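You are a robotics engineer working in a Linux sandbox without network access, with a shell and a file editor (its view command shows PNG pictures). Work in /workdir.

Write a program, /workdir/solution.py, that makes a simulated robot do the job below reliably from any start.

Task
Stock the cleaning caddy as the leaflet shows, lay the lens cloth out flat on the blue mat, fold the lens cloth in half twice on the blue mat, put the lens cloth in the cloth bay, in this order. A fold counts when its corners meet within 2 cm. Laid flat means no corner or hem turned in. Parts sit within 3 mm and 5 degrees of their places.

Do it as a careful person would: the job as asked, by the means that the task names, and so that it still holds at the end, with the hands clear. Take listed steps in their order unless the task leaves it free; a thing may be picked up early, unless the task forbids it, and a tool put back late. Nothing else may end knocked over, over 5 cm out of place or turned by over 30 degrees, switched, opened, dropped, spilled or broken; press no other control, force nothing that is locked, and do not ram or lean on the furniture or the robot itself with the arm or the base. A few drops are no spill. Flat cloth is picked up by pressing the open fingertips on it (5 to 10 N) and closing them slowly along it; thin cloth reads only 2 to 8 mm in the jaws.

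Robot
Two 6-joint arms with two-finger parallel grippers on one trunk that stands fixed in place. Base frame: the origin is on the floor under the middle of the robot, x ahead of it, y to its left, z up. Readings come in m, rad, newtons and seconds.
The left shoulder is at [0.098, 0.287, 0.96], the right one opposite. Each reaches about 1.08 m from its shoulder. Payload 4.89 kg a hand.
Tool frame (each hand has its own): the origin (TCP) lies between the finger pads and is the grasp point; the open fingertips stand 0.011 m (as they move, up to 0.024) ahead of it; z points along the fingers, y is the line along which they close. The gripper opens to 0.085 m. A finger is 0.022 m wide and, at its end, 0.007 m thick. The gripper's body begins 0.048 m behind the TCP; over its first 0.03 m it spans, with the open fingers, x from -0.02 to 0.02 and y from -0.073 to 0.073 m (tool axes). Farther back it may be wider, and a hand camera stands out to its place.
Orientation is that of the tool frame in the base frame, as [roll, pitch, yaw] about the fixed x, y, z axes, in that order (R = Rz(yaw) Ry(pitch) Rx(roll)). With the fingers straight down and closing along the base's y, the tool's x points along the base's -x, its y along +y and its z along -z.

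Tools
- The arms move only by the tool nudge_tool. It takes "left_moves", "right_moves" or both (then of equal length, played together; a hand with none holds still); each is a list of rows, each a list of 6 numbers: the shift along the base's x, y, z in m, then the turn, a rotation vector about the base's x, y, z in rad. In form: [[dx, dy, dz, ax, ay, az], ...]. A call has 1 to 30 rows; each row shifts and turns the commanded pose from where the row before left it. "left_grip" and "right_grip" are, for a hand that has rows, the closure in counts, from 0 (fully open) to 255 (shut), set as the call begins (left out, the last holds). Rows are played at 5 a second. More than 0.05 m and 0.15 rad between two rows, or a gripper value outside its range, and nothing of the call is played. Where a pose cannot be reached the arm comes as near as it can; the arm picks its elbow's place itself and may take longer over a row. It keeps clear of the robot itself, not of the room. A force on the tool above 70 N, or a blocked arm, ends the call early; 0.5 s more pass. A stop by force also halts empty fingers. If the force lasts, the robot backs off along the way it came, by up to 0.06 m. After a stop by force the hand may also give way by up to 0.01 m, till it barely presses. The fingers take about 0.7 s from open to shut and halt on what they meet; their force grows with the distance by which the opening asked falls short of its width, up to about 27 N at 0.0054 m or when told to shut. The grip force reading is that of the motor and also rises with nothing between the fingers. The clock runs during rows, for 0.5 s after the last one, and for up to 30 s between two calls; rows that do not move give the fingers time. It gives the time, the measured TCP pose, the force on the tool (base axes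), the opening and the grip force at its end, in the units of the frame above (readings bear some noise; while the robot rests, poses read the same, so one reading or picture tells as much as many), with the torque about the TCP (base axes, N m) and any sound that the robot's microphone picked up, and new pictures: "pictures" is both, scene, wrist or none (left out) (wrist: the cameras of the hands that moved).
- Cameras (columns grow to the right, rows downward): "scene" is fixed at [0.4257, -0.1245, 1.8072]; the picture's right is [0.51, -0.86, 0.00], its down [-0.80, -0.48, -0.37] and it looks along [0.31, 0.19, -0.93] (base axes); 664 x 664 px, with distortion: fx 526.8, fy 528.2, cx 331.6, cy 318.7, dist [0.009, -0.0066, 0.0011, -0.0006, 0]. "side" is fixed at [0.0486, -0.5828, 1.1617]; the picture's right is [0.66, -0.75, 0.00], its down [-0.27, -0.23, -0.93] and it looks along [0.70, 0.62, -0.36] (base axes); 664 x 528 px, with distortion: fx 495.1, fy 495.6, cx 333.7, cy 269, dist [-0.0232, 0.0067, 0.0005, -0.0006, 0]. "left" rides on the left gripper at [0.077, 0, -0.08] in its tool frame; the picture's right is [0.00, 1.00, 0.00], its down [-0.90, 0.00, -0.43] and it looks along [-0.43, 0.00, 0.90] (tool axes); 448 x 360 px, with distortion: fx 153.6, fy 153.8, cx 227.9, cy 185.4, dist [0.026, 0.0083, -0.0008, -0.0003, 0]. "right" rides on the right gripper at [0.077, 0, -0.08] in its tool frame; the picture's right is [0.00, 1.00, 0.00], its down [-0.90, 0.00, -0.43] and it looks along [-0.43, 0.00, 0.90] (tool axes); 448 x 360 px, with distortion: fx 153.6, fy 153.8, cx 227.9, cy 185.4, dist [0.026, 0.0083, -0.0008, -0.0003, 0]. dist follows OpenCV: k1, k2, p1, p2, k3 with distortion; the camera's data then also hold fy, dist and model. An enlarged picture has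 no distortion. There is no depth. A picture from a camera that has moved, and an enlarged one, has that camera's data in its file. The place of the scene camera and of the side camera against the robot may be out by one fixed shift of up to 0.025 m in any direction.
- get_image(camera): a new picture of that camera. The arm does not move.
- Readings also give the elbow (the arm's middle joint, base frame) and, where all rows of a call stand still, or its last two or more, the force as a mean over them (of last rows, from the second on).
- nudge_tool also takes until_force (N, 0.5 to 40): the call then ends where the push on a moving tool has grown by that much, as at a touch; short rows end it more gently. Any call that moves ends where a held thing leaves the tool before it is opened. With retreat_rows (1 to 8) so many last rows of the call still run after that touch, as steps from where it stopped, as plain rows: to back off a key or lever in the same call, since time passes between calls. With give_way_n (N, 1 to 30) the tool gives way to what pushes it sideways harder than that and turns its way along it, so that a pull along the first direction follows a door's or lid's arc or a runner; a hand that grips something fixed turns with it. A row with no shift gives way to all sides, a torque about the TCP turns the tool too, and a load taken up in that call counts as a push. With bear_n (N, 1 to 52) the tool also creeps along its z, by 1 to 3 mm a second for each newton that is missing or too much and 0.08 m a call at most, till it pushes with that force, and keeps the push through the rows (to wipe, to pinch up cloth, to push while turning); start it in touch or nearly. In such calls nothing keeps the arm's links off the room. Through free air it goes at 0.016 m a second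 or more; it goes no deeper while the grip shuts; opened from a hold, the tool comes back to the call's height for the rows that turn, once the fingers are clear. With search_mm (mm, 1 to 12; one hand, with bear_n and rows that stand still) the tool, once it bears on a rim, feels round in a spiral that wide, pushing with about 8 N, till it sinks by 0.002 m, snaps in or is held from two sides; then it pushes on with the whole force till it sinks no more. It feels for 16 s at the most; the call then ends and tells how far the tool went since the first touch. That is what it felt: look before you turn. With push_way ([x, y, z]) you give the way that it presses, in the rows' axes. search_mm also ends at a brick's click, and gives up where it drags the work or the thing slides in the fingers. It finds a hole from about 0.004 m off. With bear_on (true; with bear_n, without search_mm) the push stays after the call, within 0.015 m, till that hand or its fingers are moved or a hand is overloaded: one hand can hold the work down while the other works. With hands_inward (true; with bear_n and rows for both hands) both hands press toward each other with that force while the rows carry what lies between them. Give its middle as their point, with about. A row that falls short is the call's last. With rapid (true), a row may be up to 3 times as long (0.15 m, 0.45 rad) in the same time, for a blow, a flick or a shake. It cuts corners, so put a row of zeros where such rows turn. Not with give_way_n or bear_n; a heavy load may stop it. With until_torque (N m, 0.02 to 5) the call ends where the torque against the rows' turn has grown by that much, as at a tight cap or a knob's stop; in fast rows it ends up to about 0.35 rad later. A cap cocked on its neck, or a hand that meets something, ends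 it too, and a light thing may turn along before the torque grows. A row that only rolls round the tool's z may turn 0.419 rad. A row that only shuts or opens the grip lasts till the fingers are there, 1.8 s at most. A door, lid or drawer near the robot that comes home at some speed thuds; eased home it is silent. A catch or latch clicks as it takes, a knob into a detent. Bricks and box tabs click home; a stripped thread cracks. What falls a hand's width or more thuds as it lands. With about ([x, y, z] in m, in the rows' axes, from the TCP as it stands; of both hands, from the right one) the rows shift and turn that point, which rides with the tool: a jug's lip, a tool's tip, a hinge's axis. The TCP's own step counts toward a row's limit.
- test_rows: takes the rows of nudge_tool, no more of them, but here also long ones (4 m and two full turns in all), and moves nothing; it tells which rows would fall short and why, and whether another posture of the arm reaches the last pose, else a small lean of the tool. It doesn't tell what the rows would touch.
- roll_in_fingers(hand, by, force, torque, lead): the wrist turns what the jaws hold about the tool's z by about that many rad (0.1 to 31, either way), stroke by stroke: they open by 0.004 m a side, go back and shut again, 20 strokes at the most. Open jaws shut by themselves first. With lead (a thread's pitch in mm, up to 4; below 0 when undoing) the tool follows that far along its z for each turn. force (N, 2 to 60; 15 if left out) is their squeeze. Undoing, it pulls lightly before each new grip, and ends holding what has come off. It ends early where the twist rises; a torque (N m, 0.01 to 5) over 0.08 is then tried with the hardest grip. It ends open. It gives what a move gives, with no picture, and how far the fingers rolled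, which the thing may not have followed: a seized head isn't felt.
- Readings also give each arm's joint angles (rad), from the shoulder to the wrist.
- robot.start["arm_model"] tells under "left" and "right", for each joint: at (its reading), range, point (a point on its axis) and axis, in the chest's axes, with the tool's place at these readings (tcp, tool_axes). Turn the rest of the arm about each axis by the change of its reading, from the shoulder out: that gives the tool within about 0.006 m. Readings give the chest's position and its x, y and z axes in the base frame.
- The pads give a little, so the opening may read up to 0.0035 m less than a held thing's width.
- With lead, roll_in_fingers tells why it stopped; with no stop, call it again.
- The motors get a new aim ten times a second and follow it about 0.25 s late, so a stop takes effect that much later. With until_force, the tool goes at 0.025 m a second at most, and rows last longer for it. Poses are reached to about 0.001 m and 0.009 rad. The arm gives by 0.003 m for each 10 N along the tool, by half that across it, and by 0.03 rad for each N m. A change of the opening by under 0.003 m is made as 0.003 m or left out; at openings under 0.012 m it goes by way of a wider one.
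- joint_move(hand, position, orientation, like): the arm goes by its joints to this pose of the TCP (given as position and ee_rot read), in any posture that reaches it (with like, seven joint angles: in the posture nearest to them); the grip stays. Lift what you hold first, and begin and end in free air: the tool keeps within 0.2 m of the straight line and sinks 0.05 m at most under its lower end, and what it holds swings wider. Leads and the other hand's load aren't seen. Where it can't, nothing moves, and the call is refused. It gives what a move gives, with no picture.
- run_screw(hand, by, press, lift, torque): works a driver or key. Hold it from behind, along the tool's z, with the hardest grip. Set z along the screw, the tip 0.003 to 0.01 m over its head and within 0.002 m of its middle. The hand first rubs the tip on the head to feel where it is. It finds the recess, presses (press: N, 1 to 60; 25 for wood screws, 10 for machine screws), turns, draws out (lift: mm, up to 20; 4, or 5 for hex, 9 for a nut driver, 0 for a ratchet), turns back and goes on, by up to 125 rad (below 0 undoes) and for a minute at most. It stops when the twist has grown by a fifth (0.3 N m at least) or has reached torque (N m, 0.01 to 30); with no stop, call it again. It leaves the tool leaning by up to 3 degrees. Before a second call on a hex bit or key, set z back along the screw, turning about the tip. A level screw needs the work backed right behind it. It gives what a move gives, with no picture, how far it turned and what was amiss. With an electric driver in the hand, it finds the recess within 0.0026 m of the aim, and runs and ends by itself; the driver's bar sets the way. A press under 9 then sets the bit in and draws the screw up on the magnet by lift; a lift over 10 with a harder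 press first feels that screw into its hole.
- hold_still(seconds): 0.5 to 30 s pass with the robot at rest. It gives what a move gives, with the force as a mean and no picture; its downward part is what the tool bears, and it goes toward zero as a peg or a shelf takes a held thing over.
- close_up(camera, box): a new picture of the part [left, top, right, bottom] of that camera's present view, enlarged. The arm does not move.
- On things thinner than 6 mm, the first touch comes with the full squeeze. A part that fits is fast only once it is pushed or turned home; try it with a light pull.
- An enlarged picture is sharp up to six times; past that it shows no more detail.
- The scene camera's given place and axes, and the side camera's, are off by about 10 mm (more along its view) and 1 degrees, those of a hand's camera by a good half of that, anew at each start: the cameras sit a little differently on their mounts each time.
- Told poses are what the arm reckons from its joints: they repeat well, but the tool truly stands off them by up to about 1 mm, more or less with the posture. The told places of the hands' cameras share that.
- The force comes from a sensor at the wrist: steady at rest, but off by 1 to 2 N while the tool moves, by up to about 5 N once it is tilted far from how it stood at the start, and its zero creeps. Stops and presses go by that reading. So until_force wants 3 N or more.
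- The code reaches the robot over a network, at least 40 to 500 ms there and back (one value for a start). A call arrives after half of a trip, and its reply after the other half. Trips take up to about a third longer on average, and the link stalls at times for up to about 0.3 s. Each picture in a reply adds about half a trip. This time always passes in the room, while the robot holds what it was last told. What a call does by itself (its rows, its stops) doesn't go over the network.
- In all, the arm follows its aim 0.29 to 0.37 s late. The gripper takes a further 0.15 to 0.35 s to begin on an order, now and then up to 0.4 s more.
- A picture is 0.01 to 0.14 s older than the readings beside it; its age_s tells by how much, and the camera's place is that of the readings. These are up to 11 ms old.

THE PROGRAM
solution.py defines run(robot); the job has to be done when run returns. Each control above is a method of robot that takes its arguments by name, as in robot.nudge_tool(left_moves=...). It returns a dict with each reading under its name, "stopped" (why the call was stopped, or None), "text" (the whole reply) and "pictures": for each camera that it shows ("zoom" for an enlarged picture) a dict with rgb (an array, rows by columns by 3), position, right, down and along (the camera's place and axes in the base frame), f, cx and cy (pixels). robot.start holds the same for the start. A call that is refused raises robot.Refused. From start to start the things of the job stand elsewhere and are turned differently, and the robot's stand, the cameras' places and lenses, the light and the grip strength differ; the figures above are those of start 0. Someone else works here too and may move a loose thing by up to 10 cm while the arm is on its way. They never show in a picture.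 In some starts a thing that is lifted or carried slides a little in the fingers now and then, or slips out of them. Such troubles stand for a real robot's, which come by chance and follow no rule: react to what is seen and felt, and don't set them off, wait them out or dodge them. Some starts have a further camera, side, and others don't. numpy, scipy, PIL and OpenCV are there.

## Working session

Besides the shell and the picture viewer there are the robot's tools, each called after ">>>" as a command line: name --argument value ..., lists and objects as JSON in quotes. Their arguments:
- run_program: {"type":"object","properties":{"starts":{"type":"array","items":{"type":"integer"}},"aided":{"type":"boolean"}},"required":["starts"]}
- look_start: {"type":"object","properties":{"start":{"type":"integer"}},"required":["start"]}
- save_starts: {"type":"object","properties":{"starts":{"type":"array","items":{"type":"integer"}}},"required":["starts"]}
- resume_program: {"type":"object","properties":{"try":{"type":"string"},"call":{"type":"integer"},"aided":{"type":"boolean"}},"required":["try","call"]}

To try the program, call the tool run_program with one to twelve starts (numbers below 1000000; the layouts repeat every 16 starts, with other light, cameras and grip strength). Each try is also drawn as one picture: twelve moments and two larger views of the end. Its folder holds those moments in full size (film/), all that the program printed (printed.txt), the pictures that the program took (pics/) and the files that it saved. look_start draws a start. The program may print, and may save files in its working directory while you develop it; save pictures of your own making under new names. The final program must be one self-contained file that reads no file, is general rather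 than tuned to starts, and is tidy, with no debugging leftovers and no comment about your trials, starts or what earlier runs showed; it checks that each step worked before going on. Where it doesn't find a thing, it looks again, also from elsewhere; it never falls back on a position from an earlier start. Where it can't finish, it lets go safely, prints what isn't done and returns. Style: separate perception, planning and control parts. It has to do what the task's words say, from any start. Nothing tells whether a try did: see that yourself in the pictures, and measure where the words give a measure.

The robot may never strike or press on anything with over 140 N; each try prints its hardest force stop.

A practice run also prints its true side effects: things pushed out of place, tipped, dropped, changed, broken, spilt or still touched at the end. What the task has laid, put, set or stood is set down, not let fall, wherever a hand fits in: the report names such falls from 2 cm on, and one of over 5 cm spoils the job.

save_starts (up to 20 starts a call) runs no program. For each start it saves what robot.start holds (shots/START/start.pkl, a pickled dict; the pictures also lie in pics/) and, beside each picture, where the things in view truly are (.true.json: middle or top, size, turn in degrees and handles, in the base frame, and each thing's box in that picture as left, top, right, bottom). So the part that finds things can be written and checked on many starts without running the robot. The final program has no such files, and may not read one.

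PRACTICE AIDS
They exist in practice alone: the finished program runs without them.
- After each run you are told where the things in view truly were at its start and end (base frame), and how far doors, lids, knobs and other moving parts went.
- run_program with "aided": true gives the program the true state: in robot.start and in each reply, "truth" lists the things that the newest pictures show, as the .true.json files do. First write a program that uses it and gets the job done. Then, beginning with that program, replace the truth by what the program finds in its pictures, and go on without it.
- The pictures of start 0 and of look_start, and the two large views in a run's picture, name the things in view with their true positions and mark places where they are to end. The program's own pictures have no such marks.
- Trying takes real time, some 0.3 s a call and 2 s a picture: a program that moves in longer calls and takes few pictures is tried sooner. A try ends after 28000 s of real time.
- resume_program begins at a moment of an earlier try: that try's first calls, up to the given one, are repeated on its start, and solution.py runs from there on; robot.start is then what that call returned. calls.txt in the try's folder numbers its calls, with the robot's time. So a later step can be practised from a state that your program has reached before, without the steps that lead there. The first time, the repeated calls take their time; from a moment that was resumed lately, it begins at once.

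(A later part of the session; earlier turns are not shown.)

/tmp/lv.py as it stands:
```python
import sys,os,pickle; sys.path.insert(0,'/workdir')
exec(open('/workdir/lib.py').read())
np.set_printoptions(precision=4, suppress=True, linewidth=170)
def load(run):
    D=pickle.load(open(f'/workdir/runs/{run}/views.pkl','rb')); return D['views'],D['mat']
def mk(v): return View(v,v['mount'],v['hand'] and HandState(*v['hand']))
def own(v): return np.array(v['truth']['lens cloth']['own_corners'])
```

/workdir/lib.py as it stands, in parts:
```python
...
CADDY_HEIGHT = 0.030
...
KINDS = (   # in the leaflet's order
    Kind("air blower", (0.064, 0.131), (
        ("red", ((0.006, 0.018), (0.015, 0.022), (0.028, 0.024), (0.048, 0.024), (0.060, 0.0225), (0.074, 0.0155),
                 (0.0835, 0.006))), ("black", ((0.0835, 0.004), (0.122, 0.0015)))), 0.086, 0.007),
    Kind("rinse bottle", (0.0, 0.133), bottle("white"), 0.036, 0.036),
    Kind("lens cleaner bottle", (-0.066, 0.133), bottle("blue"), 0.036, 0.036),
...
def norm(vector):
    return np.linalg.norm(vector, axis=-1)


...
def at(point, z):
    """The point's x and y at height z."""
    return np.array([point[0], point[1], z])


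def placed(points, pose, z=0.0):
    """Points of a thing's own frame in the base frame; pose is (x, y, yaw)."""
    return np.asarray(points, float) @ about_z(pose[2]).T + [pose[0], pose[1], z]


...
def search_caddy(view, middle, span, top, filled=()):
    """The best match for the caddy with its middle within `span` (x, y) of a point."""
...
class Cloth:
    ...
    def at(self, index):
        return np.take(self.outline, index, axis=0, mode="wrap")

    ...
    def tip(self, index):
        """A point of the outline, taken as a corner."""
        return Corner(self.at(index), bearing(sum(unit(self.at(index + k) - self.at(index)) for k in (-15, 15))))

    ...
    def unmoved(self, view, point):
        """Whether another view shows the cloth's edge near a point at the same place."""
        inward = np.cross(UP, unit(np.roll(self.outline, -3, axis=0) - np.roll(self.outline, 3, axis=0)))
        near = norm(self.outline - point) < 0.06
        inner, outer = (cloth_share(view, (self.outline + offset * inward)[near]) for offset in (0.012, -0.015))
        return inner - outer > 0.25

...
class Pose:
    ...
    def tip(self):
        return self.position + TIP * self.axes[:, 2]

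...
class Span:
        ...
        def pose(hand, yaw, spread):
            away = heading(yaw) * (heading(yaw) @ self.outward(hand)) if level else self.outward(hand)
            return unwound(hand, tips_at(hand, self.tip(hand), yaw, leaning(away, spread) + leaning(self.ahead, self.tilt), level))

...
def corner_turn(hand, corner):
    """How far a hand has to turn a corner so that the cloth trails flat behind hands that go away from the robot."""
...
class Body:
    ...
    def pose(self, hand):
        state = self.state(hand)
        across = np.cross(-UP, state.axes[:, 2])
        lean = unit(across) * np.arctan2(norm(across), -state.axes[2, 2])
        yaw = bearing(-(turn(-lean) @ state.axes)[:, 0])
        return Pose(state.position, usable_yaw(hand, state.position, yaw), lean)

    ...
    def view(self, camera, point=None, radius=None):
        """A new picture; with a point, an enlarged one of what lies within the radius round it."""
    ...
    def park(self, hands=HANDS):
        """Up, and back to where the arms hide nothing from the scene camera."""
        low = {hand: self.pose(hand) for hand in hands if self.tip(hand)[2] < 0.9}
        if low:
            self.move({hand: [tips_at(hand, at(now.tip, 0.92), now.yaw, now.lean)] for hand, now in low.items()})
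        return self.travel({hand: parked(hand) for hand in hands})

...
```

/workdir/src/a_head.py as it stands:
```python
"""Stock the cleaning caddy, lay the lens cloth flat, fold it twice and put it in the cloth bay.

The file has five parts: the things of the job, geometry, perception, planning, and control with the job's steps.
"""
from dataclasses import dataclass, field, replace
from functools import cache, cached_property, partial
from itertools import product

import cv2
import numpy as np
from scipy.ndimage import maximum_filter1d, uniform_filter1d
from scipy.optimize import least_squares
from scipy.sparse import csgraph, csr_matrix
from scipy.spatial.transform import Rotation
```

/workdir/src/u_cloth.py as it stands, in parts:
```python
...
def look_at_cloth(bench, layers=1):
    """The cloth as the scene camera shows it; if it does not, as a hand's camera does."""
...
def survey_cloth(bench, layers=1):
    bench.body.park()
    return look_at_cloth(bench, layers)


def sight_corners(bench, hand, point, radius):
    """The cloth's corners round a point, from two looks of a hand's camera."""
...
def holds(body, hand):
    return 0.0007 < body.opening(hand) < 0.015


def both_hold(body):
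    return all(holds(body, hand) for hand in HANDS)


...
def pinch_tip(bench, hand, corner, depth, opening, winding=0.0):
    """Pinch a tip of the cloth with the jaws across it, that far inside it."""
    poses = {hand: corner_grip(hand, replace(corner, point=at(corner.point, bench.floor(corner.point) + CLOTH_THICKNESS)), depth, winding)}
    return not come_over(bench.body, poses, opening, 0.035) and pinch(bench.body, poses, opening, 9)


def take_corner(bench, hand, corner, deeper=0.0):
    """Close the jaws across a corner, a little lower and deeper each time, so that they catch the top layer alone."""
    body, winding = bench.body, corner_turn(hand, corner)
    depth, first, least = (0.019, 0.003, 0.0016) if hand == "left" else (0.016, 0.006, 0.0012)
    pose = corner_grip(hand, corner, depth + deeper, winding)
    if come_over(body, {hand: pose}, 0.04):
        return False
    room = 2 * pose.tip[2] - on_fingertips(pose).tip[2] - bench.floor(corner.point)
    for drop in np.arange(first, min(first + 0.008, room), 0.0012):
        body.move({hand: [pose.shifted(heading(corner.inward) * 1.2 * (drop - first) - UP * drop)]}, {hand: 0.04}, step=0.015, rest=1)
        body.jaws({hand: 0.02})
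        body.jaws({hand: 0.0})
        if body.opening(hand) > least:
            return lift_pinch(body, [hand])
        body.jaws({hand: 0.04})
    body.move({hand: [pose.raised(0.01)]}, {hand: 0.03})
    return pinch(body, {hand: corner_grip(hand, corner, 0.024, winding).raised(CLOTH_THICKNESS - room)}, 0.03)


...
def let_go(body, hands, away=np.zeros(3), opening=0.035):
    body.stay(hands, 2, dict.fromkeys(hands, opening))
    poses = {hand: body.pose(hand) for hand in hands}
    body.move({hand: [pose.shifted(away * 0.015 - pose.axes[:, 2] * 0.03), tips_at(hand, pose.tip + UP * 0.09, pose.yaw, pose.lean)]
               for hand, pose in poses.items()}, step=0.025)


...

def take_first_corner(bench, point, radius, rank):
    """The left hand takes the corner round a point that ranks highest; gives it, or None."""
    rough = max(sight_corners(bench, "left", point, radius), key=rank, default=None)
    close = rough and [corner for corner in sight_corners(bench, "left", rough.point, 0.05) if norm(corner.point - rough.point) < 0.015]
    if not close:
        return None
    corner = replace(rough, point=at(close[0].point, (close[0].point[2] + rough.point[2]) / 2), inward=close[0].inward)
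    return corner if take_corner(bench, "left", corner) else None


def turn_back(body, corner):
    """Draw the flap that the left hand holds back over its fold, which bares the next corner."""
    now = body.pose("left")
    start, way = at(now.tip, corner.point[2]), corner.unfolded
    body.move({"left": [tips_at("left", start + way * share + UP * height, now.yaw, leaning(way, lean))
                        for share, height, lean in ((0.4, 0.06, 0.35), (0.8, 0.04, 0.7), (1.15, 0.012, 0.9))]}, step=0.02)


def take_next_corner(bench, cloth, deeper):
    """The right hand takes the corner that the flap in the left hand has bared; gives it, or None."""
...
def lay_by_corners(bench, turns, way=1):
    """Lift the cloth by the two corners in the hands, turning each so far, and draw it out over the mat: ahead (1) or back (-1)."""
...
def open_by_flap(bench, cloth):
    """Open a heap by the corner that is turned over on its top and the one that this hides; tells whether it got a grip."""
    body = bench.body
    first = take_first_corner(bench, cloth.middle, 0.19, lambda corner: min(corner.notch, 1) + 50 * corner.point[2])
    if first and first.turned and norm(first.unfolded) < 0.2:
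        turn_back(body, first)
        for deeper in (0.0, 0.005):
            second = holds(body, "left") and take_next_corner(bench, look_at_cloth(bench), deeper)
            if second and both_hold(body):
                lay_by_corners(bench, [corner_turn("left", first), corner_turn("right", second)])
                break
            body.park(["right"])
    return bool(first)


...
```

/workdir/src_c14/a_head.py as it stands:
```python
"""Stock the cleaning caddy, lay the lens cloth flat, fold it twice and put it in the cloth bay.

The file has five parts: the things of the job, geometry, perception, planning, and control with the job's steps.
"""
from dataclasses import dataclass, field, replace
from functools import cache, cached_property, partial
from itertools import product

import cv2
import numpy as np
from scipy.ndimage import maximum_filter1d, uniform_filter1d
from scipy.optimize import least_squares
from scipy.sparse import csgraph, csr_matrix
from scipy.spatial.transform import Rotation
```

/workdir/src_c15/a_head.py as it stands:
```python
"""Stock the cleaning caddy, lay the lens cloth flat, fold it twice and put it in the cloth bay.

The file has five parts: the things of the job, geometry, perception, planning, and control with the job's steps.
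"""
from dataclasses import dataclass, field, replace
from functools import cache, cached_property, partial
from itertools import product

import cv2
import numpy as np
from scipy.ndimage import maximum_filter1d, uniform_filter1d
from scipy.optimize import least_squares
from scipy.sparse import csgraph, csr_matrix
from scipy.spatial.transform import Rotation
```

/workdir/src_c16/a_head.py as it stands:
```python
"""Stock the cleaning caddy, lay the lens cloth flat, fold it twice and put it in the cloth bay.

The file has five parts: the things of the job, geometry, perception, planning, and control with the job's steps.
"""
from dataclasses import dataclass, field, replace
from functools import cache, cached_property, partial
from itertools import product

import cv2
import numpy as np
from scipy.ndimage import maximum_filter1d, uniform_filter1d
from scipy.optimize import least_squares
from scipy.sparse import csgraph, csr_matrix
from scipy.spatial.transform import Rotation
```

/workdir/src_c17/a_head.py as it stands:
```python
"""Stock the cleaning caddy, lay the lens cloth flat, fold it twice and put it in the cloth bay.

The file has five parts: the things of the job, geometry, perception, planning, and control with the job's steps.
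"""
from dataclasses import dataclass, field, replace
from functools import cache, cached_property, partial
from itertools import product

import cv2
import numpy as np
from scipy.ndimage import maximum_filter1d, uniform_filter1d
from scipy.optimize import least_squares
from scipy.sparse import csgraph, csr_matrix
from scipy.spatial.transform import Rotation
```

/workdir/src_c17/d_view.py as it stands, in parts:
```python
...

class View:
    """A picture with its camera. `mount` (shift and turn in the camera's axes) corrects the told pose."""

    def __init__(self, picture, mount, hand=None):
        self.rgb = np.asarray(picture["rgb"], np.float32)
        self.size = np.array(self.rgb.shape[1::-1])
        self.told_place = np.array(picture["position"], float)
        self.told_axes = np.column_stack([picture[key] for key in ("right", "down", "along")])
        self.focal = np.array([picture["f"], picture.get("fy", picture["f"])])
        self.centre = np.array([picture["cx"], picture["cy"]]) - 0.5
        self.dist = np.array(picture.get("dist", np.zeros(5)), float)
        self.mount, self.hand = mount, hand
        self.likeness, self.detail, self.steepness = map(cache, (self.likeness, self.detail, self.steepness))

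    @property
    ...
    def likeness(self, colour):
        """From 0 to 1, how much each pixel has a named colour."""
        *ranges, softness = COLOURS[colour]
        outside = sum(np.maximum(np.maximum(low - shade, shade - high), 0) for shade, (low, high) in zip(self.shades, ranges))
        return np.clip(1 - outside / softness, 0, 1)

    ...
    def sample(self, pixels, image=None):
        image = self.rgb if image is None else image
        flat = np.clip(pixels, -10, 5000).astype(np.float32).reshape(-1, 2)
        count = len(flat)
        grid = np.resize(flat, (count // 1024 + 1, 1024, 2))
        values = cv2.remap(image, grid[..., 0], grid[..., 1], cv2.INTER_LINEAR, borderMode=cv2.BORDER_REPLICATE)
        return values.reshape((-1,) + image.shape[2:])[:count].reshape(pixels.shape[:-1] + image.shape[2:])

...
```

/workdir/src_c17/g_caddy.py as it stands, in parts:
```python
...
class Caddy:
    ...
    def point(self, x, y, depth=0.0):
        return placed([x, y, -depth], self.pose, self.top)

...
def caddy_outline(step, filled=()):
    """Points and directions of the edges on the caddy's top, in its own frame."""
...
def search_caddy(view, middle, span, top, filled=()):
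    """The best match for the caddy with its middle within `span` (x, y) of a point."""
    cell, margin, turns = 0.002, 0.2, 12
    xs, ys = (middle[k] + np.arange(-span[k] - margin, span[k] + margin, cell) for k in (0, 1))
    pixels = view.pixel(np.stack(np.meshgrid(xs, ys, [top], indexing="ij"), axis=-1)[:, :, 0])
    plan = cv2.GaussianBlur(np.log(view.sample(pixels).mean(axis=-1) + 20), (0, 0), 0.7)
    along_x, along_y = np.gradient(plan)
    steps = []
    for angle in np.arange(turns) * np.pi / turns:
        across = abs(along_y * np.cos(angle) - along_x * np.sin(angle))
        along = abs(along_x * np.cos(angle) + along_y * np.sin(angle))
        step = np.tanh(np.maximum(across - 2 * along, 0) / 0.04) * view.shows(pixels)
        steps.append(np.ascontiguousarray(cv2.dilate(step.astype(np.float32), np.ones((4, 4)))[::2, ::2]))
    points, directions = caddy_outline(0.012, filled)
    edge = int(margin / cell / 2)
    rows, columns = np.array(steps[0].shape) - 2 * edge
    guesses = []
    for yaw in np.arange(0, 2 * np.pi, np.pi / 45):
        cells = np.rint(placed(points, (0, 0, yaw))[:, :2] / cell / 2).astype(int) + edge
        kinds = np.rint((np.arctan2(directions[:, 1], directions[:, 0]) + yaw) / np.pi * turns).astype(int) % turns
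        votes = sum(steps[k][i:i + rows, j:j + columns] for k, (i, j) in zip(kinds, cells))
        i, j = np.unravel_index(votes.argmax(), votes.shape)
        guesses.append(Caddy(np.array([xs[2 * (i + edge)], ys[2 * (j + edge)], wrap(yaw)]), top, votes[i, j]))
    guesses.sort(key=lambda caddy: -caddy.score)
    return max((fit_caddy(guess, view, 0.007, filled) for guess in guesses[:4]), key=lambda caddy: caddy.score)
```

View /workdir/v/b.png

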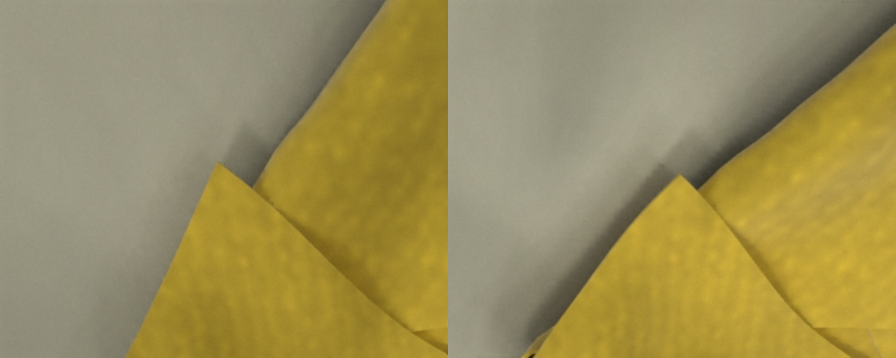

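```bash
cd /workdir && cat src/o_cloth.py; sed -n 170,362p src/t_stock.py
```

```text
# ---------------------------------------------------------------- planning: hands on the cloth

@dataclass
class Span:
    """The line between the two hands' fingertips, and how the hands stand to it."""
    middle: np.ndarray
    angle: float        # of the way from the right hand to the left
    width: float
    twists: np.ndarray = field(default_factory=lambda: np.array([-np.pi, 0.0]))     # the hands' yaws, less the angle
    tilt: float = 0.0   # of both hands, toward `ahead`
    splay: np.ndarray = field(default_factory=lambda: np.zeros(2))      # the least that each hand leans outward

    @classmethod
    def between(cls, left, right):
        return cls((left + right) / 2, np.pi / 2 + wrap(bearing(left - right) - np.pi / 2), norm(left - right))

    @property
    def ahead(self):
        return heading(self.angle - np.pi / 2)

    def outward(self, hand):
        return SIDE[hand] * heading(self.angle)

    def tip(self, hand):
        return self.middle + self.outward(hand) * self.width / 2

    def shifted(self, shift):
        return replace(self, middle=self.middle + shift)

    def at_height(self, z):
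        return replace(self, middle=at(self.middle, z))

    def inset(self, aside, ahead):
        """The span with its tips moved toward each other and ahead; each is one length, or the left's and the right's."""
        tips = [self.tip(hand) - self.outward(hand) * a + self.ahead * b
                for hand, a, b in zip(HANDS, np.broadcast_to(aside, 2), np.broadcast_to(ahead, 2))]
        return replace(Span.between(*tips), twists=self.twists, tilt=self.tilt, splay=self.splay)

    def toward(self, other, share):
        return Span(*(a + share * (b - a) for a, b in zip(vars(self).values(), vars(other).values())))

    def poses(self, level=False):
        """Both hands' poses, leant apart as far as keeps the arms clear; with `level`, each with its fingertips at one height."""
        def pose(hand, yaw, spread):
            away = heading(yaw) * (heading(yaw) @ self.outward(hand)) if level else self.outward(hand)
            return unwound(hand, tips_at(hand, self.tip(hand), yaw, leaning(away, spread) + leaning(self.ahead, self.tilt), level))

        for spread in np.arange(0, 0.61, 0.04):
            poses = {hand: pose(hand, self.angle + twist, max(spread, splay)) for hand, twist, splay in zip(HANDS, self.twists, self.splay)}
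            if arms_apart(poses) > 0.005:
                break
        return poses


def unwound(hand, pose):
    return replace(pose, yaw=pose.yaw - 1.01 * overwound(hand, pose))


def spans_along(stops, step=0.03):
    """Spans at small steps from each stop to the next."""
    return [a.toward(b, share) for a, b in zip(stops, stops[1:])
            for share in np.linspace(0, 1, int(max(norm(b.middle - a.middle) / step, abs(b.angle - a.angle) / 0.12)) + 2)[1:]]


def on_fingertips(pose):
    """The pose raised so far that the fingertips' lower edge, not their middle, is at its place."""
    return pose.raised(abs(pose.axes[2, :2]) @ [FINGER / 2, 0.007])


def workable(poses):
    return all(in_reach(hand, pose) and norm(pose.lean) < 1.1 for hand, pose in poses.items()) and arms_apart(poses) > -0.005


def lookout(hand, point, height):
    """The pose that has the hand's camera about that high over a point, on the far side of the fingers."""
    yaw = arm_bearing(hand, point) - SIDE[hand] * 2.6
    return unwound(hand, tips_at(hand, point + UP * (height - 0.1) + heading(yaw) * 0.077, yaw))


def corner_turn(hand, corner):
    """How far a hand has to turn a corner so that the cloth trails flat behind hands that go away from the robot."""
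    short = wrap(bearing([-1, -SIDE[hand]]) - corner.inward)
    if not corner.turned:
        return short
    flap = wrap(corner.inward + corner.side * np.pi / 4 + np.pi)
    return -2 * flap + wrap(short + 2 * flap)


def corner_grip(hand, corner, depth, winding=0.0):
    """The pose in which the jaws close across a corner, up to a depth, with room in the wrist's range to turn it after.

    The jaws stand askew to the corner only where the arm's reach demands it.
    """
    def cost(pose):
        return (20 * abs(overwound(hand, pose)) + 9 * abs(overwound(hand, replace(pose, yaw=pose.yaw + winding)))
                + abs(pose.yaw + SIDE[hand] * 1.2))

    inward = heading(corner.inward)
    for skew in (0, 0.25, -0.25, 0.5, -0.5, 0.8, -0.8, 1.2, -1.2):
        pose = min((tips_at(hand, corner.point, corner.inward + skew + halves * np.pi, level=True) for halves in range(-2, 3)), key=cost)
        if norm(pose.lean) < 0.95:
            break
    for _ in range(3):
        edge = pose.axes[:, 0] * np.sign(pose.axes[:, 0] @ inward) * FINGER / 2
        pose = tips_at(hand, corner.point + inward * depth - edge + UP * min(edge[2], 0), unwound(hand, pose).yaw, level=True)
    return pose


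def trail(direction, length, height, drag=0.0):
    """The way that lays down what hangs by that length: shifts from its end, each with the share of the hand's last tilt."""
    return [(UP * up - direction * back, share) for back, up, share in
            ((length + 0.02 + drag, length + 0.03, 0), (length + 0.01 + 0.8 * drag, length, 0), (length, length - 0.03, 0),
             (0.045, 0.037, 1), (0.005, height + 0.01, 1), (0, height, 1))]


@dataclass
class Relay:
    """A way to take a cloth that lies nearly flat by two neighbouring corners and lay it anew, with the same face up."""
    poses: dict
    turns: list     # of the hands, till the cloth trails straight behind them
    way: int        # 1 if the hands then go away from the robot, else -1


def plan_relay(cloth, last_way):
    """The best hem within reach: long, with sharp corners, and not with those that were held when the cloth was laid last."""
    plans, corners = [], [cloth.tip(index) for index in cloth.corners]
    for first, step in product(range(4), (1, -1)):
        pair = corners[first], corners[(first + step) % 4]
        span, way = Span.between(*(corner.point for corner in pair)), -step
        if abs(span.angle - np.pi / 2) > 2.0:
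            continue
        turns = [np.pi / 2 - span.angle + wrap(bearing(-way * span.ahead - span.outward(hand)) - corner.inward)
                 for hand, corner in zip(HANDS, pair)]
        poses = {hand: corner_grip(hand, corner, 0.019, turning) for hand, corner, turning in zip(HANDS, pair, turns)}
        flaws = sum(cloth.blunt(corner.point) + 0.6 * (last_way * (corner.point - cloth.middle)[0] > 0) + norm(pose.lean) ** 2
                    for corner, pose in zip(pair, poses.values()))
        plans.append((flaws + 9 * (not workable(poses)) - 20 * span.width, Relay(poses, turns, way)))
    return min(plans, key=lambda plan: plan[0])[1]


def arch(start, end, shape):
    """Spans on the way from one to another, each given as its share of the way and its height over the end."""
    return [start.toward(end, share).at_height(end.middle[2] + height) for share, height in shape]


def sweep_grip(hand, cloth, corner, inward):
    """The pose in which the wide open jaws stand on the mat beside both edges of a corner, with the camera outside it."""
    across, near = np.cross(UP, inward), cloth.outline[norm(cloth.outline - corner) < 0.085] - corner
    depths = near @ inward
    for depth in depths.min() + np.arange(0.032, 0.015, -0.001):
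        aside = near[depths < depth] @ across
        if np.ptp(aside) < STROKE - 0.012:
            break
    tip = corner + inward * (depth - FINGER / 2) + across * (aside.min() + aside.max()) / 2
    return on_fingertips(tips_at(hand, tip, usable_yaw(hand, corner, bearing(inward)), level=True))


def plan_smoothing(cloth, slant):
    """The hands' poses on two opposite corners and their strokes outward: far left and near right (slant 1), or the others (-1)."""
    tips = {hand: cloth.far_tip(cloth.middle - SIDE[hand] * (LEFT + slant * AHEAD)).point for hand in HANDS}
    length = np.clip((np.sqrt(2) * CLOTH + 0.004 - norm(tips["left"] - tips["right"])) / 2, 0.004, 0.018)
    poses, strokes = {}, {}
    for hand, tip in tips.items():
        strokes[hand] = unit(tip - cloth.middle) * length
        pose = corner_grip(hand, Corner(tip, bearing(-strokes[hand])), 0.05)
        poses[hand] = on_fingertips(tips_at(hand, at(pose.tip, tip[2]) + strokes[hand], pose.yaw, level=True)).shifted(-strokes[hand])
    return poses, strokes


def far_corner(cloth, hand, z):
    """The corner of the folded cloth's far end on a hand's side."""
    ends = dict(zip(HANDS, cloth.ends(AHEAD)[::-1]))
    span = Span.between(*ends.values())
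    return Corner(at(ends[hand], z), bearing(-span.ahead - span.outward(hand)))


def beside_cloth(mat, cloth):
    """The caddy's pose to the right of the folded cloth, with its bay toward the robot and room for a hand between them."""
    return np.array([*placed([-0.045, local(cloth.outline, mat)[:, 1].min() - 0.203, 0], mat)[:2], mat[2] - np.pi / 2])


def bay_room(caddy, points):
    """How far each point lies inside the walls of the caddy's bay."""
    return (np.array(BAY) / 2 - abs(local(points, caddy.pose)[:, :2] - [0, BAY_MIDDLE])).min(axis=1)


def level_spot(cloth, caddy):
    """A point well inside the cloth and well clear of the caddy's walls, in the bay or beside the caddy."""
    spots = np.vstack([cloth.middle + share * (cloth.outline[::10] - cloth.middle) for share in (0.1, 0.4, 0.6, 0.8)])
    room = np.maximum(bay_room(caddy, spots), [caddy_gap(caddy.pose, spot[None]) for spot in spots])
    inside = norm(spots[:, None] - cloth.outline).min(axis=1)
    return spots[(2 * np.minimum(room, 0.05) + np.minimum(inside, 0.03)).argmax()]

                body.jaws({"right": 0.0})
                if abs(body.opening("right") - width) < 0.005:
                    lift = 0.012 if not bench.stocked else 0.001 if bench.floor(before.point(0, 0)) > bench.height else 0.006
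                    body.move({"right": [poses[0].raised(lift)]}, step=0.006)
                    body.move({"right": [pose.raised(lift) for pose in poses[1:]]}, step=0.032, spin=0.13, until_force=20)
                    body.move({"right": [at_height(body.pose("right"), poses[0].position[2] + 0.001)]}, until_force=9)
                body.jaws({"right": opening})
            body.move({"right": [body.pose("right").raised(0.03)]})
        bench.look_for_caddy()
    raise Trouble("the caddy could not be brought to its place")


class Grasp:
    """A part in the left hand, watched by that hand's camera."""

    def __init__(self, body, part):
        self.body, self.kind = body, part.kind
        state = body.state("left")
        self.part = replace(part, foot=part.foot - state.axes[:, 1] * part.in_frame(state).middle[1])
        self.held = self.part.in_frame(state)
        self.first_view = self.look()

    def look(self):
        return self.body.view("left", self.body.tip("left"), 0.07)

    def holds(self):
        """Whether the part is still in the fingers; finds how it sits there."""
        if self.body.opening("left") < 0.0015:
            return False
        self.held = slippage(self.part, self.first_view, self.look())
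        return self.held.score > 0.3

    def let_go(self, play):
        """Open a little and rise clear of the part."""
        body = self.body
        body.jaws({"left": body.opening("left") + 2 * play})
        top = self.held.carried(body.state("left")).middle[2] + self.kind.height / 2
        body.move({"left": [body.pose("left").raised(max(0.03, top + 0.02 - body.tip("left")[2]))]}, step=0.03, rest=1)


def hover_over(body, bench, pose, opening):
    """Go over all that stands on the bench to a place above a pose."""
    ceiling = max(0.1 + bench.height, *(part.middle[2] + part.kind.height / 2 for part in bench.obstacles())) + 0.025
    way = [tips_at("left", at(p.tip, max(ceiling, p.tip[2])), p.yaw, p.lean) for p in (body.pose("left"), pose)]
    return body.move({"left": way}, {"left": opening}, rest=1)


def plan_take(bench, part):
    obstacles = bench.obstacles(part.kind)
    if part.upright:
        return plan_transfer("left", part, bench.caddy.seated(part.kind), obstacles)
    return plan_pick_up("left", part, obstacles, bench.relief(part.kind))


def take_part(body, bench, part, plan):
    """Grip a part with the left hand. Gives the grasp, or None if the part was not there."""
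    kind, opening = part.kind, plan.width + 0.014
    hover_over(body, bench, plan.grip if part.upright else Pose(part.middle, plan.grip.yaw), opening if part.upright else STROKE)
    seen = locate(part, body.view("left", part.middle, 0.075), 0.012)
    if seen.score < SURE:
        bench.fallen.add(kind)
        return None
    turning = seen.axes @ part.axes.T
    grip = Pose(seen.foot + turning @ (plan.grip.position - part.foot), plan.grip.yaw + bearing(turning[:, 0]), turning @ plan.grip.lean)
    way = [at_height(grip, body.pose("left").position[2] - 0.012), grip]
    if kind in bench.fallen:
        body.move({"left": way[:1]}, {"left": opening})
        body.move({"left": way[1:]}, until_force=6)
    else:
        body.move({"left": way}, step=0.025)
    body.jaws({"left": 0.0})
    if abs(body.opening("left") - plan.width) > 0.005 or norm(body.pose("left").position - grip.position) > 0.008:
        body.jaws({"left": opening})
        body.move({"left": way[:1]}, step=0.03)
        return None
    del bench.loose[kind]
    return Grasp(body, seen)


def carry(body, bench, grasp, goal):
    """Bring the held part over the pose that `goal` gives for it, with a look at it before the caddy and at the end."""
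    for _ in range(4):
        held, relief = grasp.held, bench.relief()
        way = carry_way("left", held, body.opening("left"), body.pose("left"), goal(held), relief)
        apart = [caddy_gap(bench.caddy.pose, pose.position[None]) > 0.07 for pose in way]
        leg = way[:apart.index(False)] if apart[1] and not apart[-1] else way
        stopped = body.move({"left": leg}, step=0.03, rest=1)
        if not grasp.holds():
            return False
        if not stopped and leg is way and norm(goal(grasp.held).position - goal(held).position) < 0.01:
            return True
    return False


def set_down(body, bench, grasp):
    """Put the held part on a free place of the bench."""
    relief, now = bench.relief(), body.pose("left")
    spots = bench.free_spots(now.position, relief)

    def goal(held):
        return plan_set_down("left", held, now, spots, relief) or at_height(now, bench.height + 0.03)

    carry(body, bench, grasp, goal)
    put_down_here(body, bench, grasp)


def put_down_here(body, bench, grasp):
    if body.opening("left") > 0.0015:
        body.move({"left": [at_height(body.pose("left"), bench.height + 0.015)]}, until_force=4)
    grasp.let_go(0.007)
    bench.fallen.add(grasp.kind)


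def put_part(body, bench, grasp, yaw):
    """Carry the held part to its well and stand it in; tells whether it went home."""
    kind = grasp.kind

    def home(held):
        turning = wrap(bench.caddy.pose[2] + np.pi / 2 - yaw, np.pi / 2) if kind.length else 0.0
        return standing_up(held, bench.caddy.seated(kind).foot, yaw + turning)

    def short():
        return body.pose("left").position[2] - home(grasp.held).position[2]

    for _ in range(2):
        if not carry(body, bench, grasp, home):
            put_down_here(body, bench, grasp)
            return False
        bench.check_caddy(body.view("left"))
        goal = home(grasp.held)
        if hand_clearance(goal, body.opening("left") + 0.008, bench.obstacles()) < 0:
            break
        body.move({"left": [at_height(goal, body.pose("left").position[2] - 0.005), goal.raised(WELL_DEPTH + 0.008)]}, step=0.015)
        body.move({"left": [goal.raised(-0.005)]}, until_force=6)
        if short() > WELL_DEPTH - 0.006:
            body.stay(["left"], 3, bear_n=8, search_mm=6, push_way=DOWN)
        if short() < WELL_DEPTH - 0.006:
            felt_home = abs(short()) < 0.004
            grasp.let_go(0.004)
            seat = bench.caddy.seated(kind)
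            seen = locate(seat, body.view("left", seat.middle, 0.075), 0.004)
            if seen.score > (0.25 if felt_home else 0.4):
                bench.stocked.append(kind)
                return True
            bench.fallen.add(kind)
            return False
        body.move({"left": [body.pose("left").raised(HEADROOM)]}, step=0.01)
    set_down(body, bench, grasp)
    return False


def fetch_caddy(body, bench, slack):
    """Bring the caddy's wells within the left hand's reach."""
    parts = [points for part in bench.loose.values() if caddy_gap(bench.caddy.pose, part.middle[None]) > 0 for _, points in part.pieces()]
    body.park()
    move_caddy(body, bench, stocking_place(bench.mat, np.vstack([bench.heap, placed(LEAFLET, bench.mat), *parts])), slack)


def stock_part(body, bench, kind):
    for _ in range(9):
        part = bench.loose.get(kind)
        if part and part.upright and norm(part.foot - bench.caddy.seated(kind).foot) < 0.004:
            bench.stocked.append(bench.loose.pop(kind).kind)
            return
        plan = part and plan_take(bench, part)
        grasp = plan and take_part(body, bench, part, plan)
        if not part:
            bench.fallen.add(kind)
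        elif not plan:
            fetch_caddy(body, bench, 0.01)
        elif grasp and plan.put_yaw is None:
            set_down(body, bench, grasp)
        elif grasp and put_part(body, bench, grasp, plan.put_yaw):
            return
        bench.look_for_caddy()
        bench.look_for_parts()
    raise Trouble(f"the {kind.name} is not in its well")


def stock_caddy(body, bench):
    bench.look_for_caddy()
    bench.look_for_heap()
    bench.look_for_parts()
    fetch_caddy(body, bench, 0.02)
    for kind in KINDS:
        stock_part(body, bench, kind)


def clear_mat(body, bench):
    """Draw the caddy off the mat, to the right, with its bay toward the robot."""
    bench.look_for_caddy()
    move_caddy(body, bench, np.array([*bench.point(-0.04, -0.38)[:2], bench.mat[2] - np.pi / 2]), 0.025)
```

```bash
cd /workdir && sed -n 174,186p runs/052_start192/calls.txt; cat > /tmp/a3.py <<'E'
exec(open('/tmp/lv.py').read())
V,mat=load('052_start192')
ims=[]
for v in V:
    if 160<=v['call']<=185:
        print(v['call'],v['camera'],v['hand'] and v['hand'][0]); 
        if v['call'] in (162,170,184) or 171<v['call']<182: ims.append(cv2.resize(v['rgb'],(450,400))[:,:,::-1]); print(own(v))
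cv2.imwrite('/workdir/v/b.png',np.hstack(ims))
E
python3 /tmp/a3.py; grep -h "PINCH" -B1 -A1 runs/05[0-2]_start*/log.txt | grep -A2 "take_corner" | grep -v "^--" | cut -c1-120 | grep "PINCH\|stopped" | head -60
```

```text
174 294.9 s nudge_tool
175 300.9 s nudge_tool
176 302.2 s nudge_tool
177 303.2 s get_image
178 306.5 s nudge_tool
179 307.6 s nudge_tool
180 308.8 s nudge_tool
181 310.5 s nudge_tool
182 315.4 s nudge_tool
183 315.7 s get_image
184 316.2 s close_up
185 319.3 s nudge_tool
186 320.8 s nudge_tool
161 scene None
162 scene None
[[0.877 0.367 0.755]
 [0.86  0.147 0.743]
 [0.894 0.31  0.744]
 [0.891 0.218 0.756]]
164 left [0.8118 0.1637 0.9738]
166 left [0.8219 0.3044 0.974 ]
168 left [0.8158 0.2808 0.847 ]
170 left [0.8114 0.361  0.8471]
[[0.877 0.367 0.755]
 [0.86  0.147 0.743]
 [0.894 0.31  0.744]
 [0.891 0.218 0.756]]
183 scene None
184 scene None
[[0.699 0.358 0.741]
 [0.768 0.144 0.754]
 [0.893 0.31  0.744]
 [0.891 0.218 0.756]]
   PINCH True [0.0017] Al[15 -1 -6]
   [178 306] stopped: stopped in row 12 (left hand): the held thing left the tool; the commanded pose is now the measure
   PINCH True [0.0025] Al[9 6 3]
   PINCH True [0.002] Br[  3   0 -11]
   PINCH True [0.0025] Al[14  8 -9]
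   PINCH True [0.002] Br[-2 -1  9]
   PINCH True [0.0024] Al[14 11 -2]
   PINCH True [0.0024] Br[-1  0 -6]
   PINCH True [0.0025] Al[8 7 8]
   PINCH True [0.002] Br[-1  0  8]
   PINCH True [0.0027] Al[14 13 -3]
   PINCH True [0.0017] Br[8 3 5]
```

View /workdir/v/b.png

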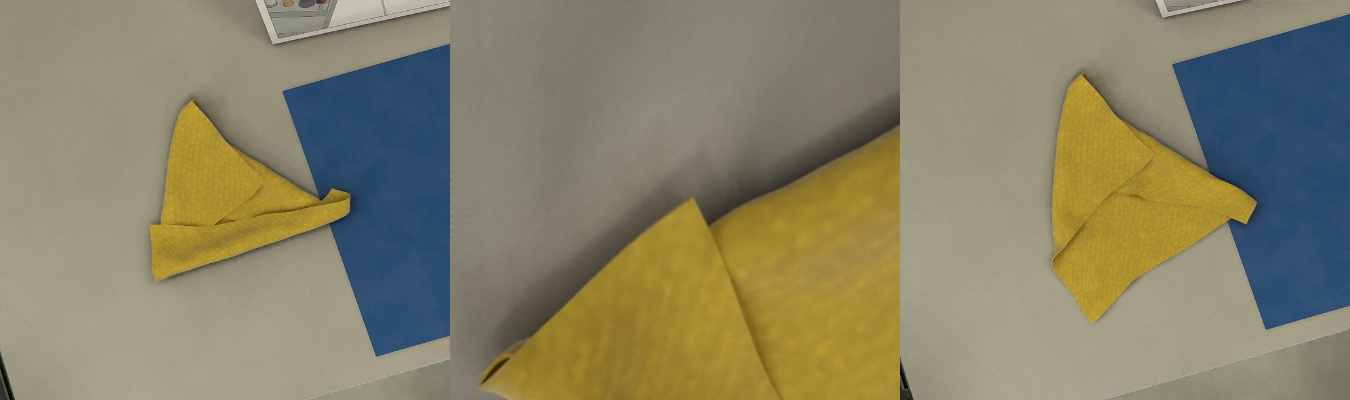

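```bash
cd /workdir && cp -r src src_c18 && python3 - <<'E'
import re
def sub(f,a,b):
    s=open(f).read(); assert s.count(a)==1,(f,a,s.count(a)); open(f,'w').write(s.replace(a,b))
sub('src/d_view.py','''class View:
    """A picture''','''def kept(method):
    """Makes a view keep what one of its methods has worked out."""
    def look_up(view, *arguments):
        key = (method.__name__, *arguments)
        if key not in view.results:
            view.results[key] = method(view, *arguments)
        return view.results[key]
    return look_up


class View:
    """A picture''')
sub('src/d_view.py','''        self.likeness, self.detail, self.steepness = map(cache, (self.likeness, self.detail, self.steepness))
''','''        self.results = {}
''')
for n in ('likeness','detail','steepness'): sub('src/d_view.py','    def %s(self'%n,'    @kept\n    def %s(self'%n)
sub('src/g_caddy.py','''    """The best match for the caddy with its middle within `span` (x, y) of a point."""''','''    """The best match for the caddy with its middle within `span` (x, y) of a point; mat and cloth among its wells count against it."""''')
sub('src/g_caddy.py','''    points, directions = caddy_outline(0.012, filled)
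''','''    points, directions = caddy_outline(0.012, filled)
    wells = np.array([[*kind.well, 0] for kind in KINDS])
    against = view.sample(pixels[::2, ::2], np.maximum(view.likeness("blue"), view.likeness("yellow"))) * len(points) / len(wells) / 2
''')
sub('src/g_caddy.py','''        cells = np.rint(placed(points, (0, 0, yaw))[:, :2] / cell / 2).astype(int) + edge
''','''        cells, well_cells = (np.rint(placed(p, (0, 0, yaw))[:, :2] / cell / 2).astype(int) + edge for p in (points, wells))
''')
sub('src/g_caddy.py','''        i, j = np.unravel''','''        votes -= sum(against[i:i + rows, j:j + columns] for i, j in well_cells)
        i, j = np.unravel''')
sub('src/u_cloth.py','''def take_first_corner(bench, point, radius, rank):
    """The left hand takes the corner round a point that ranks highest; gives it, or None."""
    rough = max(sight_corners(bench, "left", point, radius), key=rank, default=None)
    close = rough and [corner for corner in sight_corners(bench, "left", rough.point, 0.05) if norm(corner.point - rough.point) < 0.015]
    if not close:
        return None
    corner = replace(rough, point=at(close[0].point, (close[0].point[2] + rough.point[2]) / 2), inward=close[0].inward)
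    return corner if take_corner(bench, "left", corner) else None
''','''def take_first_corner(bench, cloth):
    """The left hand takes the corner that lies on top of the heap; gives it, or None."""
    corner = max(sight_corners(bench, "left", cloth.middle, 0.19), key=lambda c: min(c.notch, 1) + 50 * c.point[2], default=None)
    if not corner:
        return None
    close = [c for c in sight_corners(bench, "left", corner.point, 0.05) if norm(c.point - corner.point) < 0.015]
    if close:
        corner = replace(corner, point=at(close[0].point, (close[0].point[2] + corner.point[2]) / 2), inward=close[0].inward)
    elif not cloth.unmoved(bench.body.view("left"), corner.point):
        return None
    return corner if take_corner(bench, "left", corner) else None


def take_lost_corner(bench):
    """The left hand takes the corner anew that has slipped from it, if that lies free; gives it, or None."""
    lost = bench.body.tip("left")
    let_go(bench.body, ["left"])
    cloth = survey_cloth(bench)
    corner = min(map(cloth.corner, cloth.tips), key=lambda c: norm(c.point - lost), default=None)
    free = corner and norm(corner.point - lost) < 0.07 and not corner.turned
    return corner if free and pinch_tip(bench, "left", corner, 0.019, 0.05, corner_turn("left", corner)) else None
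''')
sub('src/u_cloth.py','''    first = take_first_corner(bench, cloth.middle, 0.19, lambda corner: min(corner.notch, 1) + 50 * corner.point[2])
    if first and first.turned and norm(first.unfolded) < 0.2:
        turn_back(body, first)
        for deeper in (0.0, 0.005):
            second = holds(body, "left") and take_next_corner(bench, look_at_cloth(bench), deeper)
            if second and both_hold(body):
                lay_by_corners(bench, [corner_turn("left", first), corner_turn("right", second)])
                break
            body.park(["right"])
    return bool(first)
''','''    first = take_first_corner(bench, cloth)
    if not first or not first.turned or norm(first.unfolded) > 0.2:
        return bool(first)
    turn_back(body, first)
    if not holds(body, "left"):
        first = take_lost_corner(bench)
    for deeper in (0.0, 0.005):
        second = holds(body, "left") and take_next_corner(bench, look_at_cloth(bench), deeper)
        if second and both_hold(body):
            lay_by_corners(bench, [corner_turn("left", first), corner_turn("right", second)])
            break
        body.park(["right"])
    return True
''')
sub('src/u_cloth.py','(0.019, 0.003, 0.0016) if','(0.019, 0.003, 0.0019) if')
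E
grep -n "cache\b" src/*.py; ./build.sh; ls runs/052_start197/pics | tail -30; tail -22 runs/052_start197/log.txt | cut -c1-200; grep -h "take_corner" -A1 runs/0[345]*_start*/log.txt | grep "PINCH.*l\[" | sed 's/.*PINCH//' | cut -c1-16 | sort | uniq -c
```

```text
src/a_head.py:6:from functools import cache, cached_property, partial
344_scene.json
344_scene.png
345_zoom.json
345_zoom.png
347_scene.json
347_scene.png
348_zoom.json
348_zoom.png
350_right.json
350_right.png
352_scene.json
352_scene.png
353_zoom.json
353_zoom.png
355_right.json
355_right.png
358_scene.json
358_scene.png
359_zoom.json
359_zoom.png
361_right.json
361_right.png
363_scene.json
363_scene.png
364_zoom.json
364_zoom.png
366_right.json
366_right.png
369_scene.json
369_scene.png
   overhang [0.0113 0.0159]
   PINCH True [0.0027, 0.0027] Ar[-16 -11   9] Dr[-17 -14  11]
[256 564] t5 f1 spread 0.470 open 0.52 chords [0.276 0.141 0.286 0.153] size [0.162 0.293] flat False 
GAP f1   D-A ( -1  -2   2) C-B (  1  -6   0)
[264 582] t6 f2 spread 0.248 open 0.27 chords [0.141 0.145 0.146 0.159] size [0.154 0.162] flat False 
GAP f2   rel B: C (  2  -8   0) D (  1  -5  10) A (  1  -3  14) zB 3 max xy 8 xyz 15
[264 582]  > flatten
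   tip z 0.9 lean 0.00
[276 605] t7 f2 spread 0.247 open 0.27 chords [0.14  0.147 0.144 0.159] size [0.152 0.163] flat False 
GAP f2   rel B: C (  2  -8   0) D (  1  -5   8) A (  1  -2  12) zB 1 max xy 8 xyz 13
[282 620]  caddy 0.68 [ 0.7415 -0.0651 -3.1302] top 0.7715 err [-27.5 387.9] -95.3 None
[282 620]  > fetch_cloth
[285 622] t8 bay spread 0.249 open 0.27 chords [0.141 0.146 0.147 0.158] size [0.153 0.164] flat False room -0.019
GAP bay  rel B: C (  2  -8   0) D (  1  -5   8) A (  1  -2  12) zB 1 max xy 8 xyz 13
[291 637]  caddy 0.68 [ 0.7414 -0.065  -3.128 ] top 0.7717 err [-27.6 388. ] -95.2 None
   PINCH True [0.0025]
[298 653]   > trail_out
[307 676] t9 f2 spread 0.157 open 0.2 chords [0.065 0.13  0.117 0.123] size [0.124 0.156] flat False 
GAP f2   rel B: C ( 57 -14  -8) D ( 13 -45  -7) A ( -6 -70  -4) zB 7 max xy 84 xyz 84
[318 705]  caddy 0.92 [ 0.7703 -0.4531 -1.467 ] top 0.7712 err [ 1.3 -0.1] -0.1 None
[329 738]  caddy 0.92 [ 0.7705 -0.453  -1.4667] top 0.7711 err [1.5 0. ] -0.0 None
[329 738]  > move_caddy
      1  True [0.0017] A
      1  True [0.0024] A
      3  True [0.0025] A
      1  True [0.0027] A
```

```bash
cd /workdir && sed -i 's/from functools import cache, cached_property/from functools import cached_property/' src/a_head.py && ./build.sh && ls runs/052_start197/pics | grep -E "^(27[5-9]|28[0-3])" | tr '\n' ' '; cat > /tmp/a4.py <<'E'
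exec(open('/tmp/lv.py').read())
import json,glob,time,resource
from PIL import Image
for f in sorted(glob.glob('/workdir/runs/052_start197/pics/2[78]?_scene.json')+glob.glob('/workdir/runs/052_start197/pics/2[78]?_right.json')):
    d=json.load(open(f)); d['rgb']=np.array(Image.open(f[:-4]+'png').convert('RGB'))
    v=View(d,np.zeros(6)); t=time.time()
    c=search_caddy(v,np.array([0.8,-0.33,0.742]),(0.22,0.45),0.771,KINDS); print(f[-16:],c.pose,round(c.score,2),round(time.time()-t,2))
print(resource.getrusage(resource.RUSAGE_SELF).ru_maxrss/1e3)
for run in ('052_start192','052_start193','052_start194','052_start195','052_start201'):
    V,mat=load(run); out=[]
    for v in V:
        if v['camera']=='scene' and np.any(v['dist']) and v['call']>12 and 'cleaning caddy' in v['truth']:
            t=v['truth']['cleaning caddy']
            c=search_caddy(mk(v),placed([0,-0.25,0],mat,mat[3]),(0.22,0.45),mat[3]+CADDY_HEIGHT-0.001,KINDS if v['call']>150 else ())
            e=norm(c.pose[:2]-t['centre'][:2]); out.append('%.2f%s'%(c.score,'' if e<0.006 else '!!%d(%.3f)'%(v['call'],e)))
    print(run,' '.join(out))
E
python3 /tmp/a4.py
```

```text
s/289_right.json [ 1.0083 -0.1194 -1.6807] 0.71 0.23
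135.312
052_start192 0.99 0.98 0.99 0.94 0.92 0.92 0.92 0.92 0.92 0.92 0.92 0.92 0.92 0.92 0.92 0.92 0.92 0.92 0.92 0.92 0.91 0.92 0.92 0.92 0.92 0.92 0.92 0.92 0.92 0.92
052_start193 0.98 0.98 0.98 0.88 0.92 0.92 0.90 0.90 0.91 0.91 0.90 0.91 0.91 0.91 0.91 0.91 0.92 0.92 0.93 0.93 0.93 0.93
052_start194 0.98 0.98 1.00 0.90 0.93 0.92 0.92 0.92 0.92 0.92 0.92 0.92 0.91 0.92 0.92 0.92 0.92 0.93 0.93 0.93 0.93 0.93 0.93
052_start195 0.97 0.97 0.99 0.99 0.92 0.92 0.90 0.91 0.92 0.91 0.90 0.90 0.91 0.91 0.90 0.90 0.94 0.95 0.95 0.95 0.95 0.95
052_start201 0.98 0.98 0.99 0.90 0.93 0.93 0.93 0.93 0.94 0.93 0.93 0.93 0.93 0.93 0.93 0.93 0.93 0.93 0.93 0.93 0.93 0.93 0.93 0.93 0.94 0.93 0.93 0.93 0.93 0.93 0.93 0.92 0.94 0.93 0.93 0.94 0.94 0.94 0.94 0.94 0.94
```

```bash
cd /workdir && ls runs/052_start197/pics | grep png | head -20 | tr '\n' ' '; python3 - <<'E'
import cv2,glob,numpy as np
fs=sorted(glob.glob('/workdir/runs/052_start197/pics/*.png'))
fs=[f for f in fs if 286<=int(f.split('/')[-1][:3])<=318]
print([f.split('/')[-1] for f in fs])
sel=[f for f in fs if 'right' in f][:1]+[f for f in fs if 'scene' in f][:2]
cv2.imwrite('/workdir/v/b.png',np.hstack([cv2.resize(cv2.imread(f),(560,500)) for f in sel]))
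E
sed -n 274,292p runs/052_start197/calls.txt | tr '\n' ';'
```

```text
000_left.png 000_right.png 000_scene.png 000_side.png 001_scene.png 002_left.png 003_right.png 005_scene.png 006_zoom.png 008_left.png 009_right.png 012_left.png 013_right.png 015_left.png 016_right.png 019_scene.png 020_zoom.png 021_scene.png 023_zoom.png 027_right.png ['289_right.png', '292_scene.png', '293_zoom.png', '300_scene.png', '301_zoom.png', '312_scene.png', '313_zoom.png', '315_scene.png', '316_zoom.png', '318_right.png']
274 605.2 s nudge_tool;275 605.5 s get_image;276 605.9 s close_up;277 607.5 s nudge_tool;278 607.8 s get_image;279 608.7 s close_up;280 614.3 s nudge_tool;281 614.7 s get_image;282 620.4 s nudge_tool;283 621.7 s nudge_tool;284 622.0 s get_image;285 622.6 s close_up;286 624.2 s nudge_tool;287 624.5 s get_image;288 625.4 s close_up;289 631.0 s nudge_tool;290 631.3 s get_image;291 637.1 s nudge_tool;292 641.2 s nudge_tool;
```

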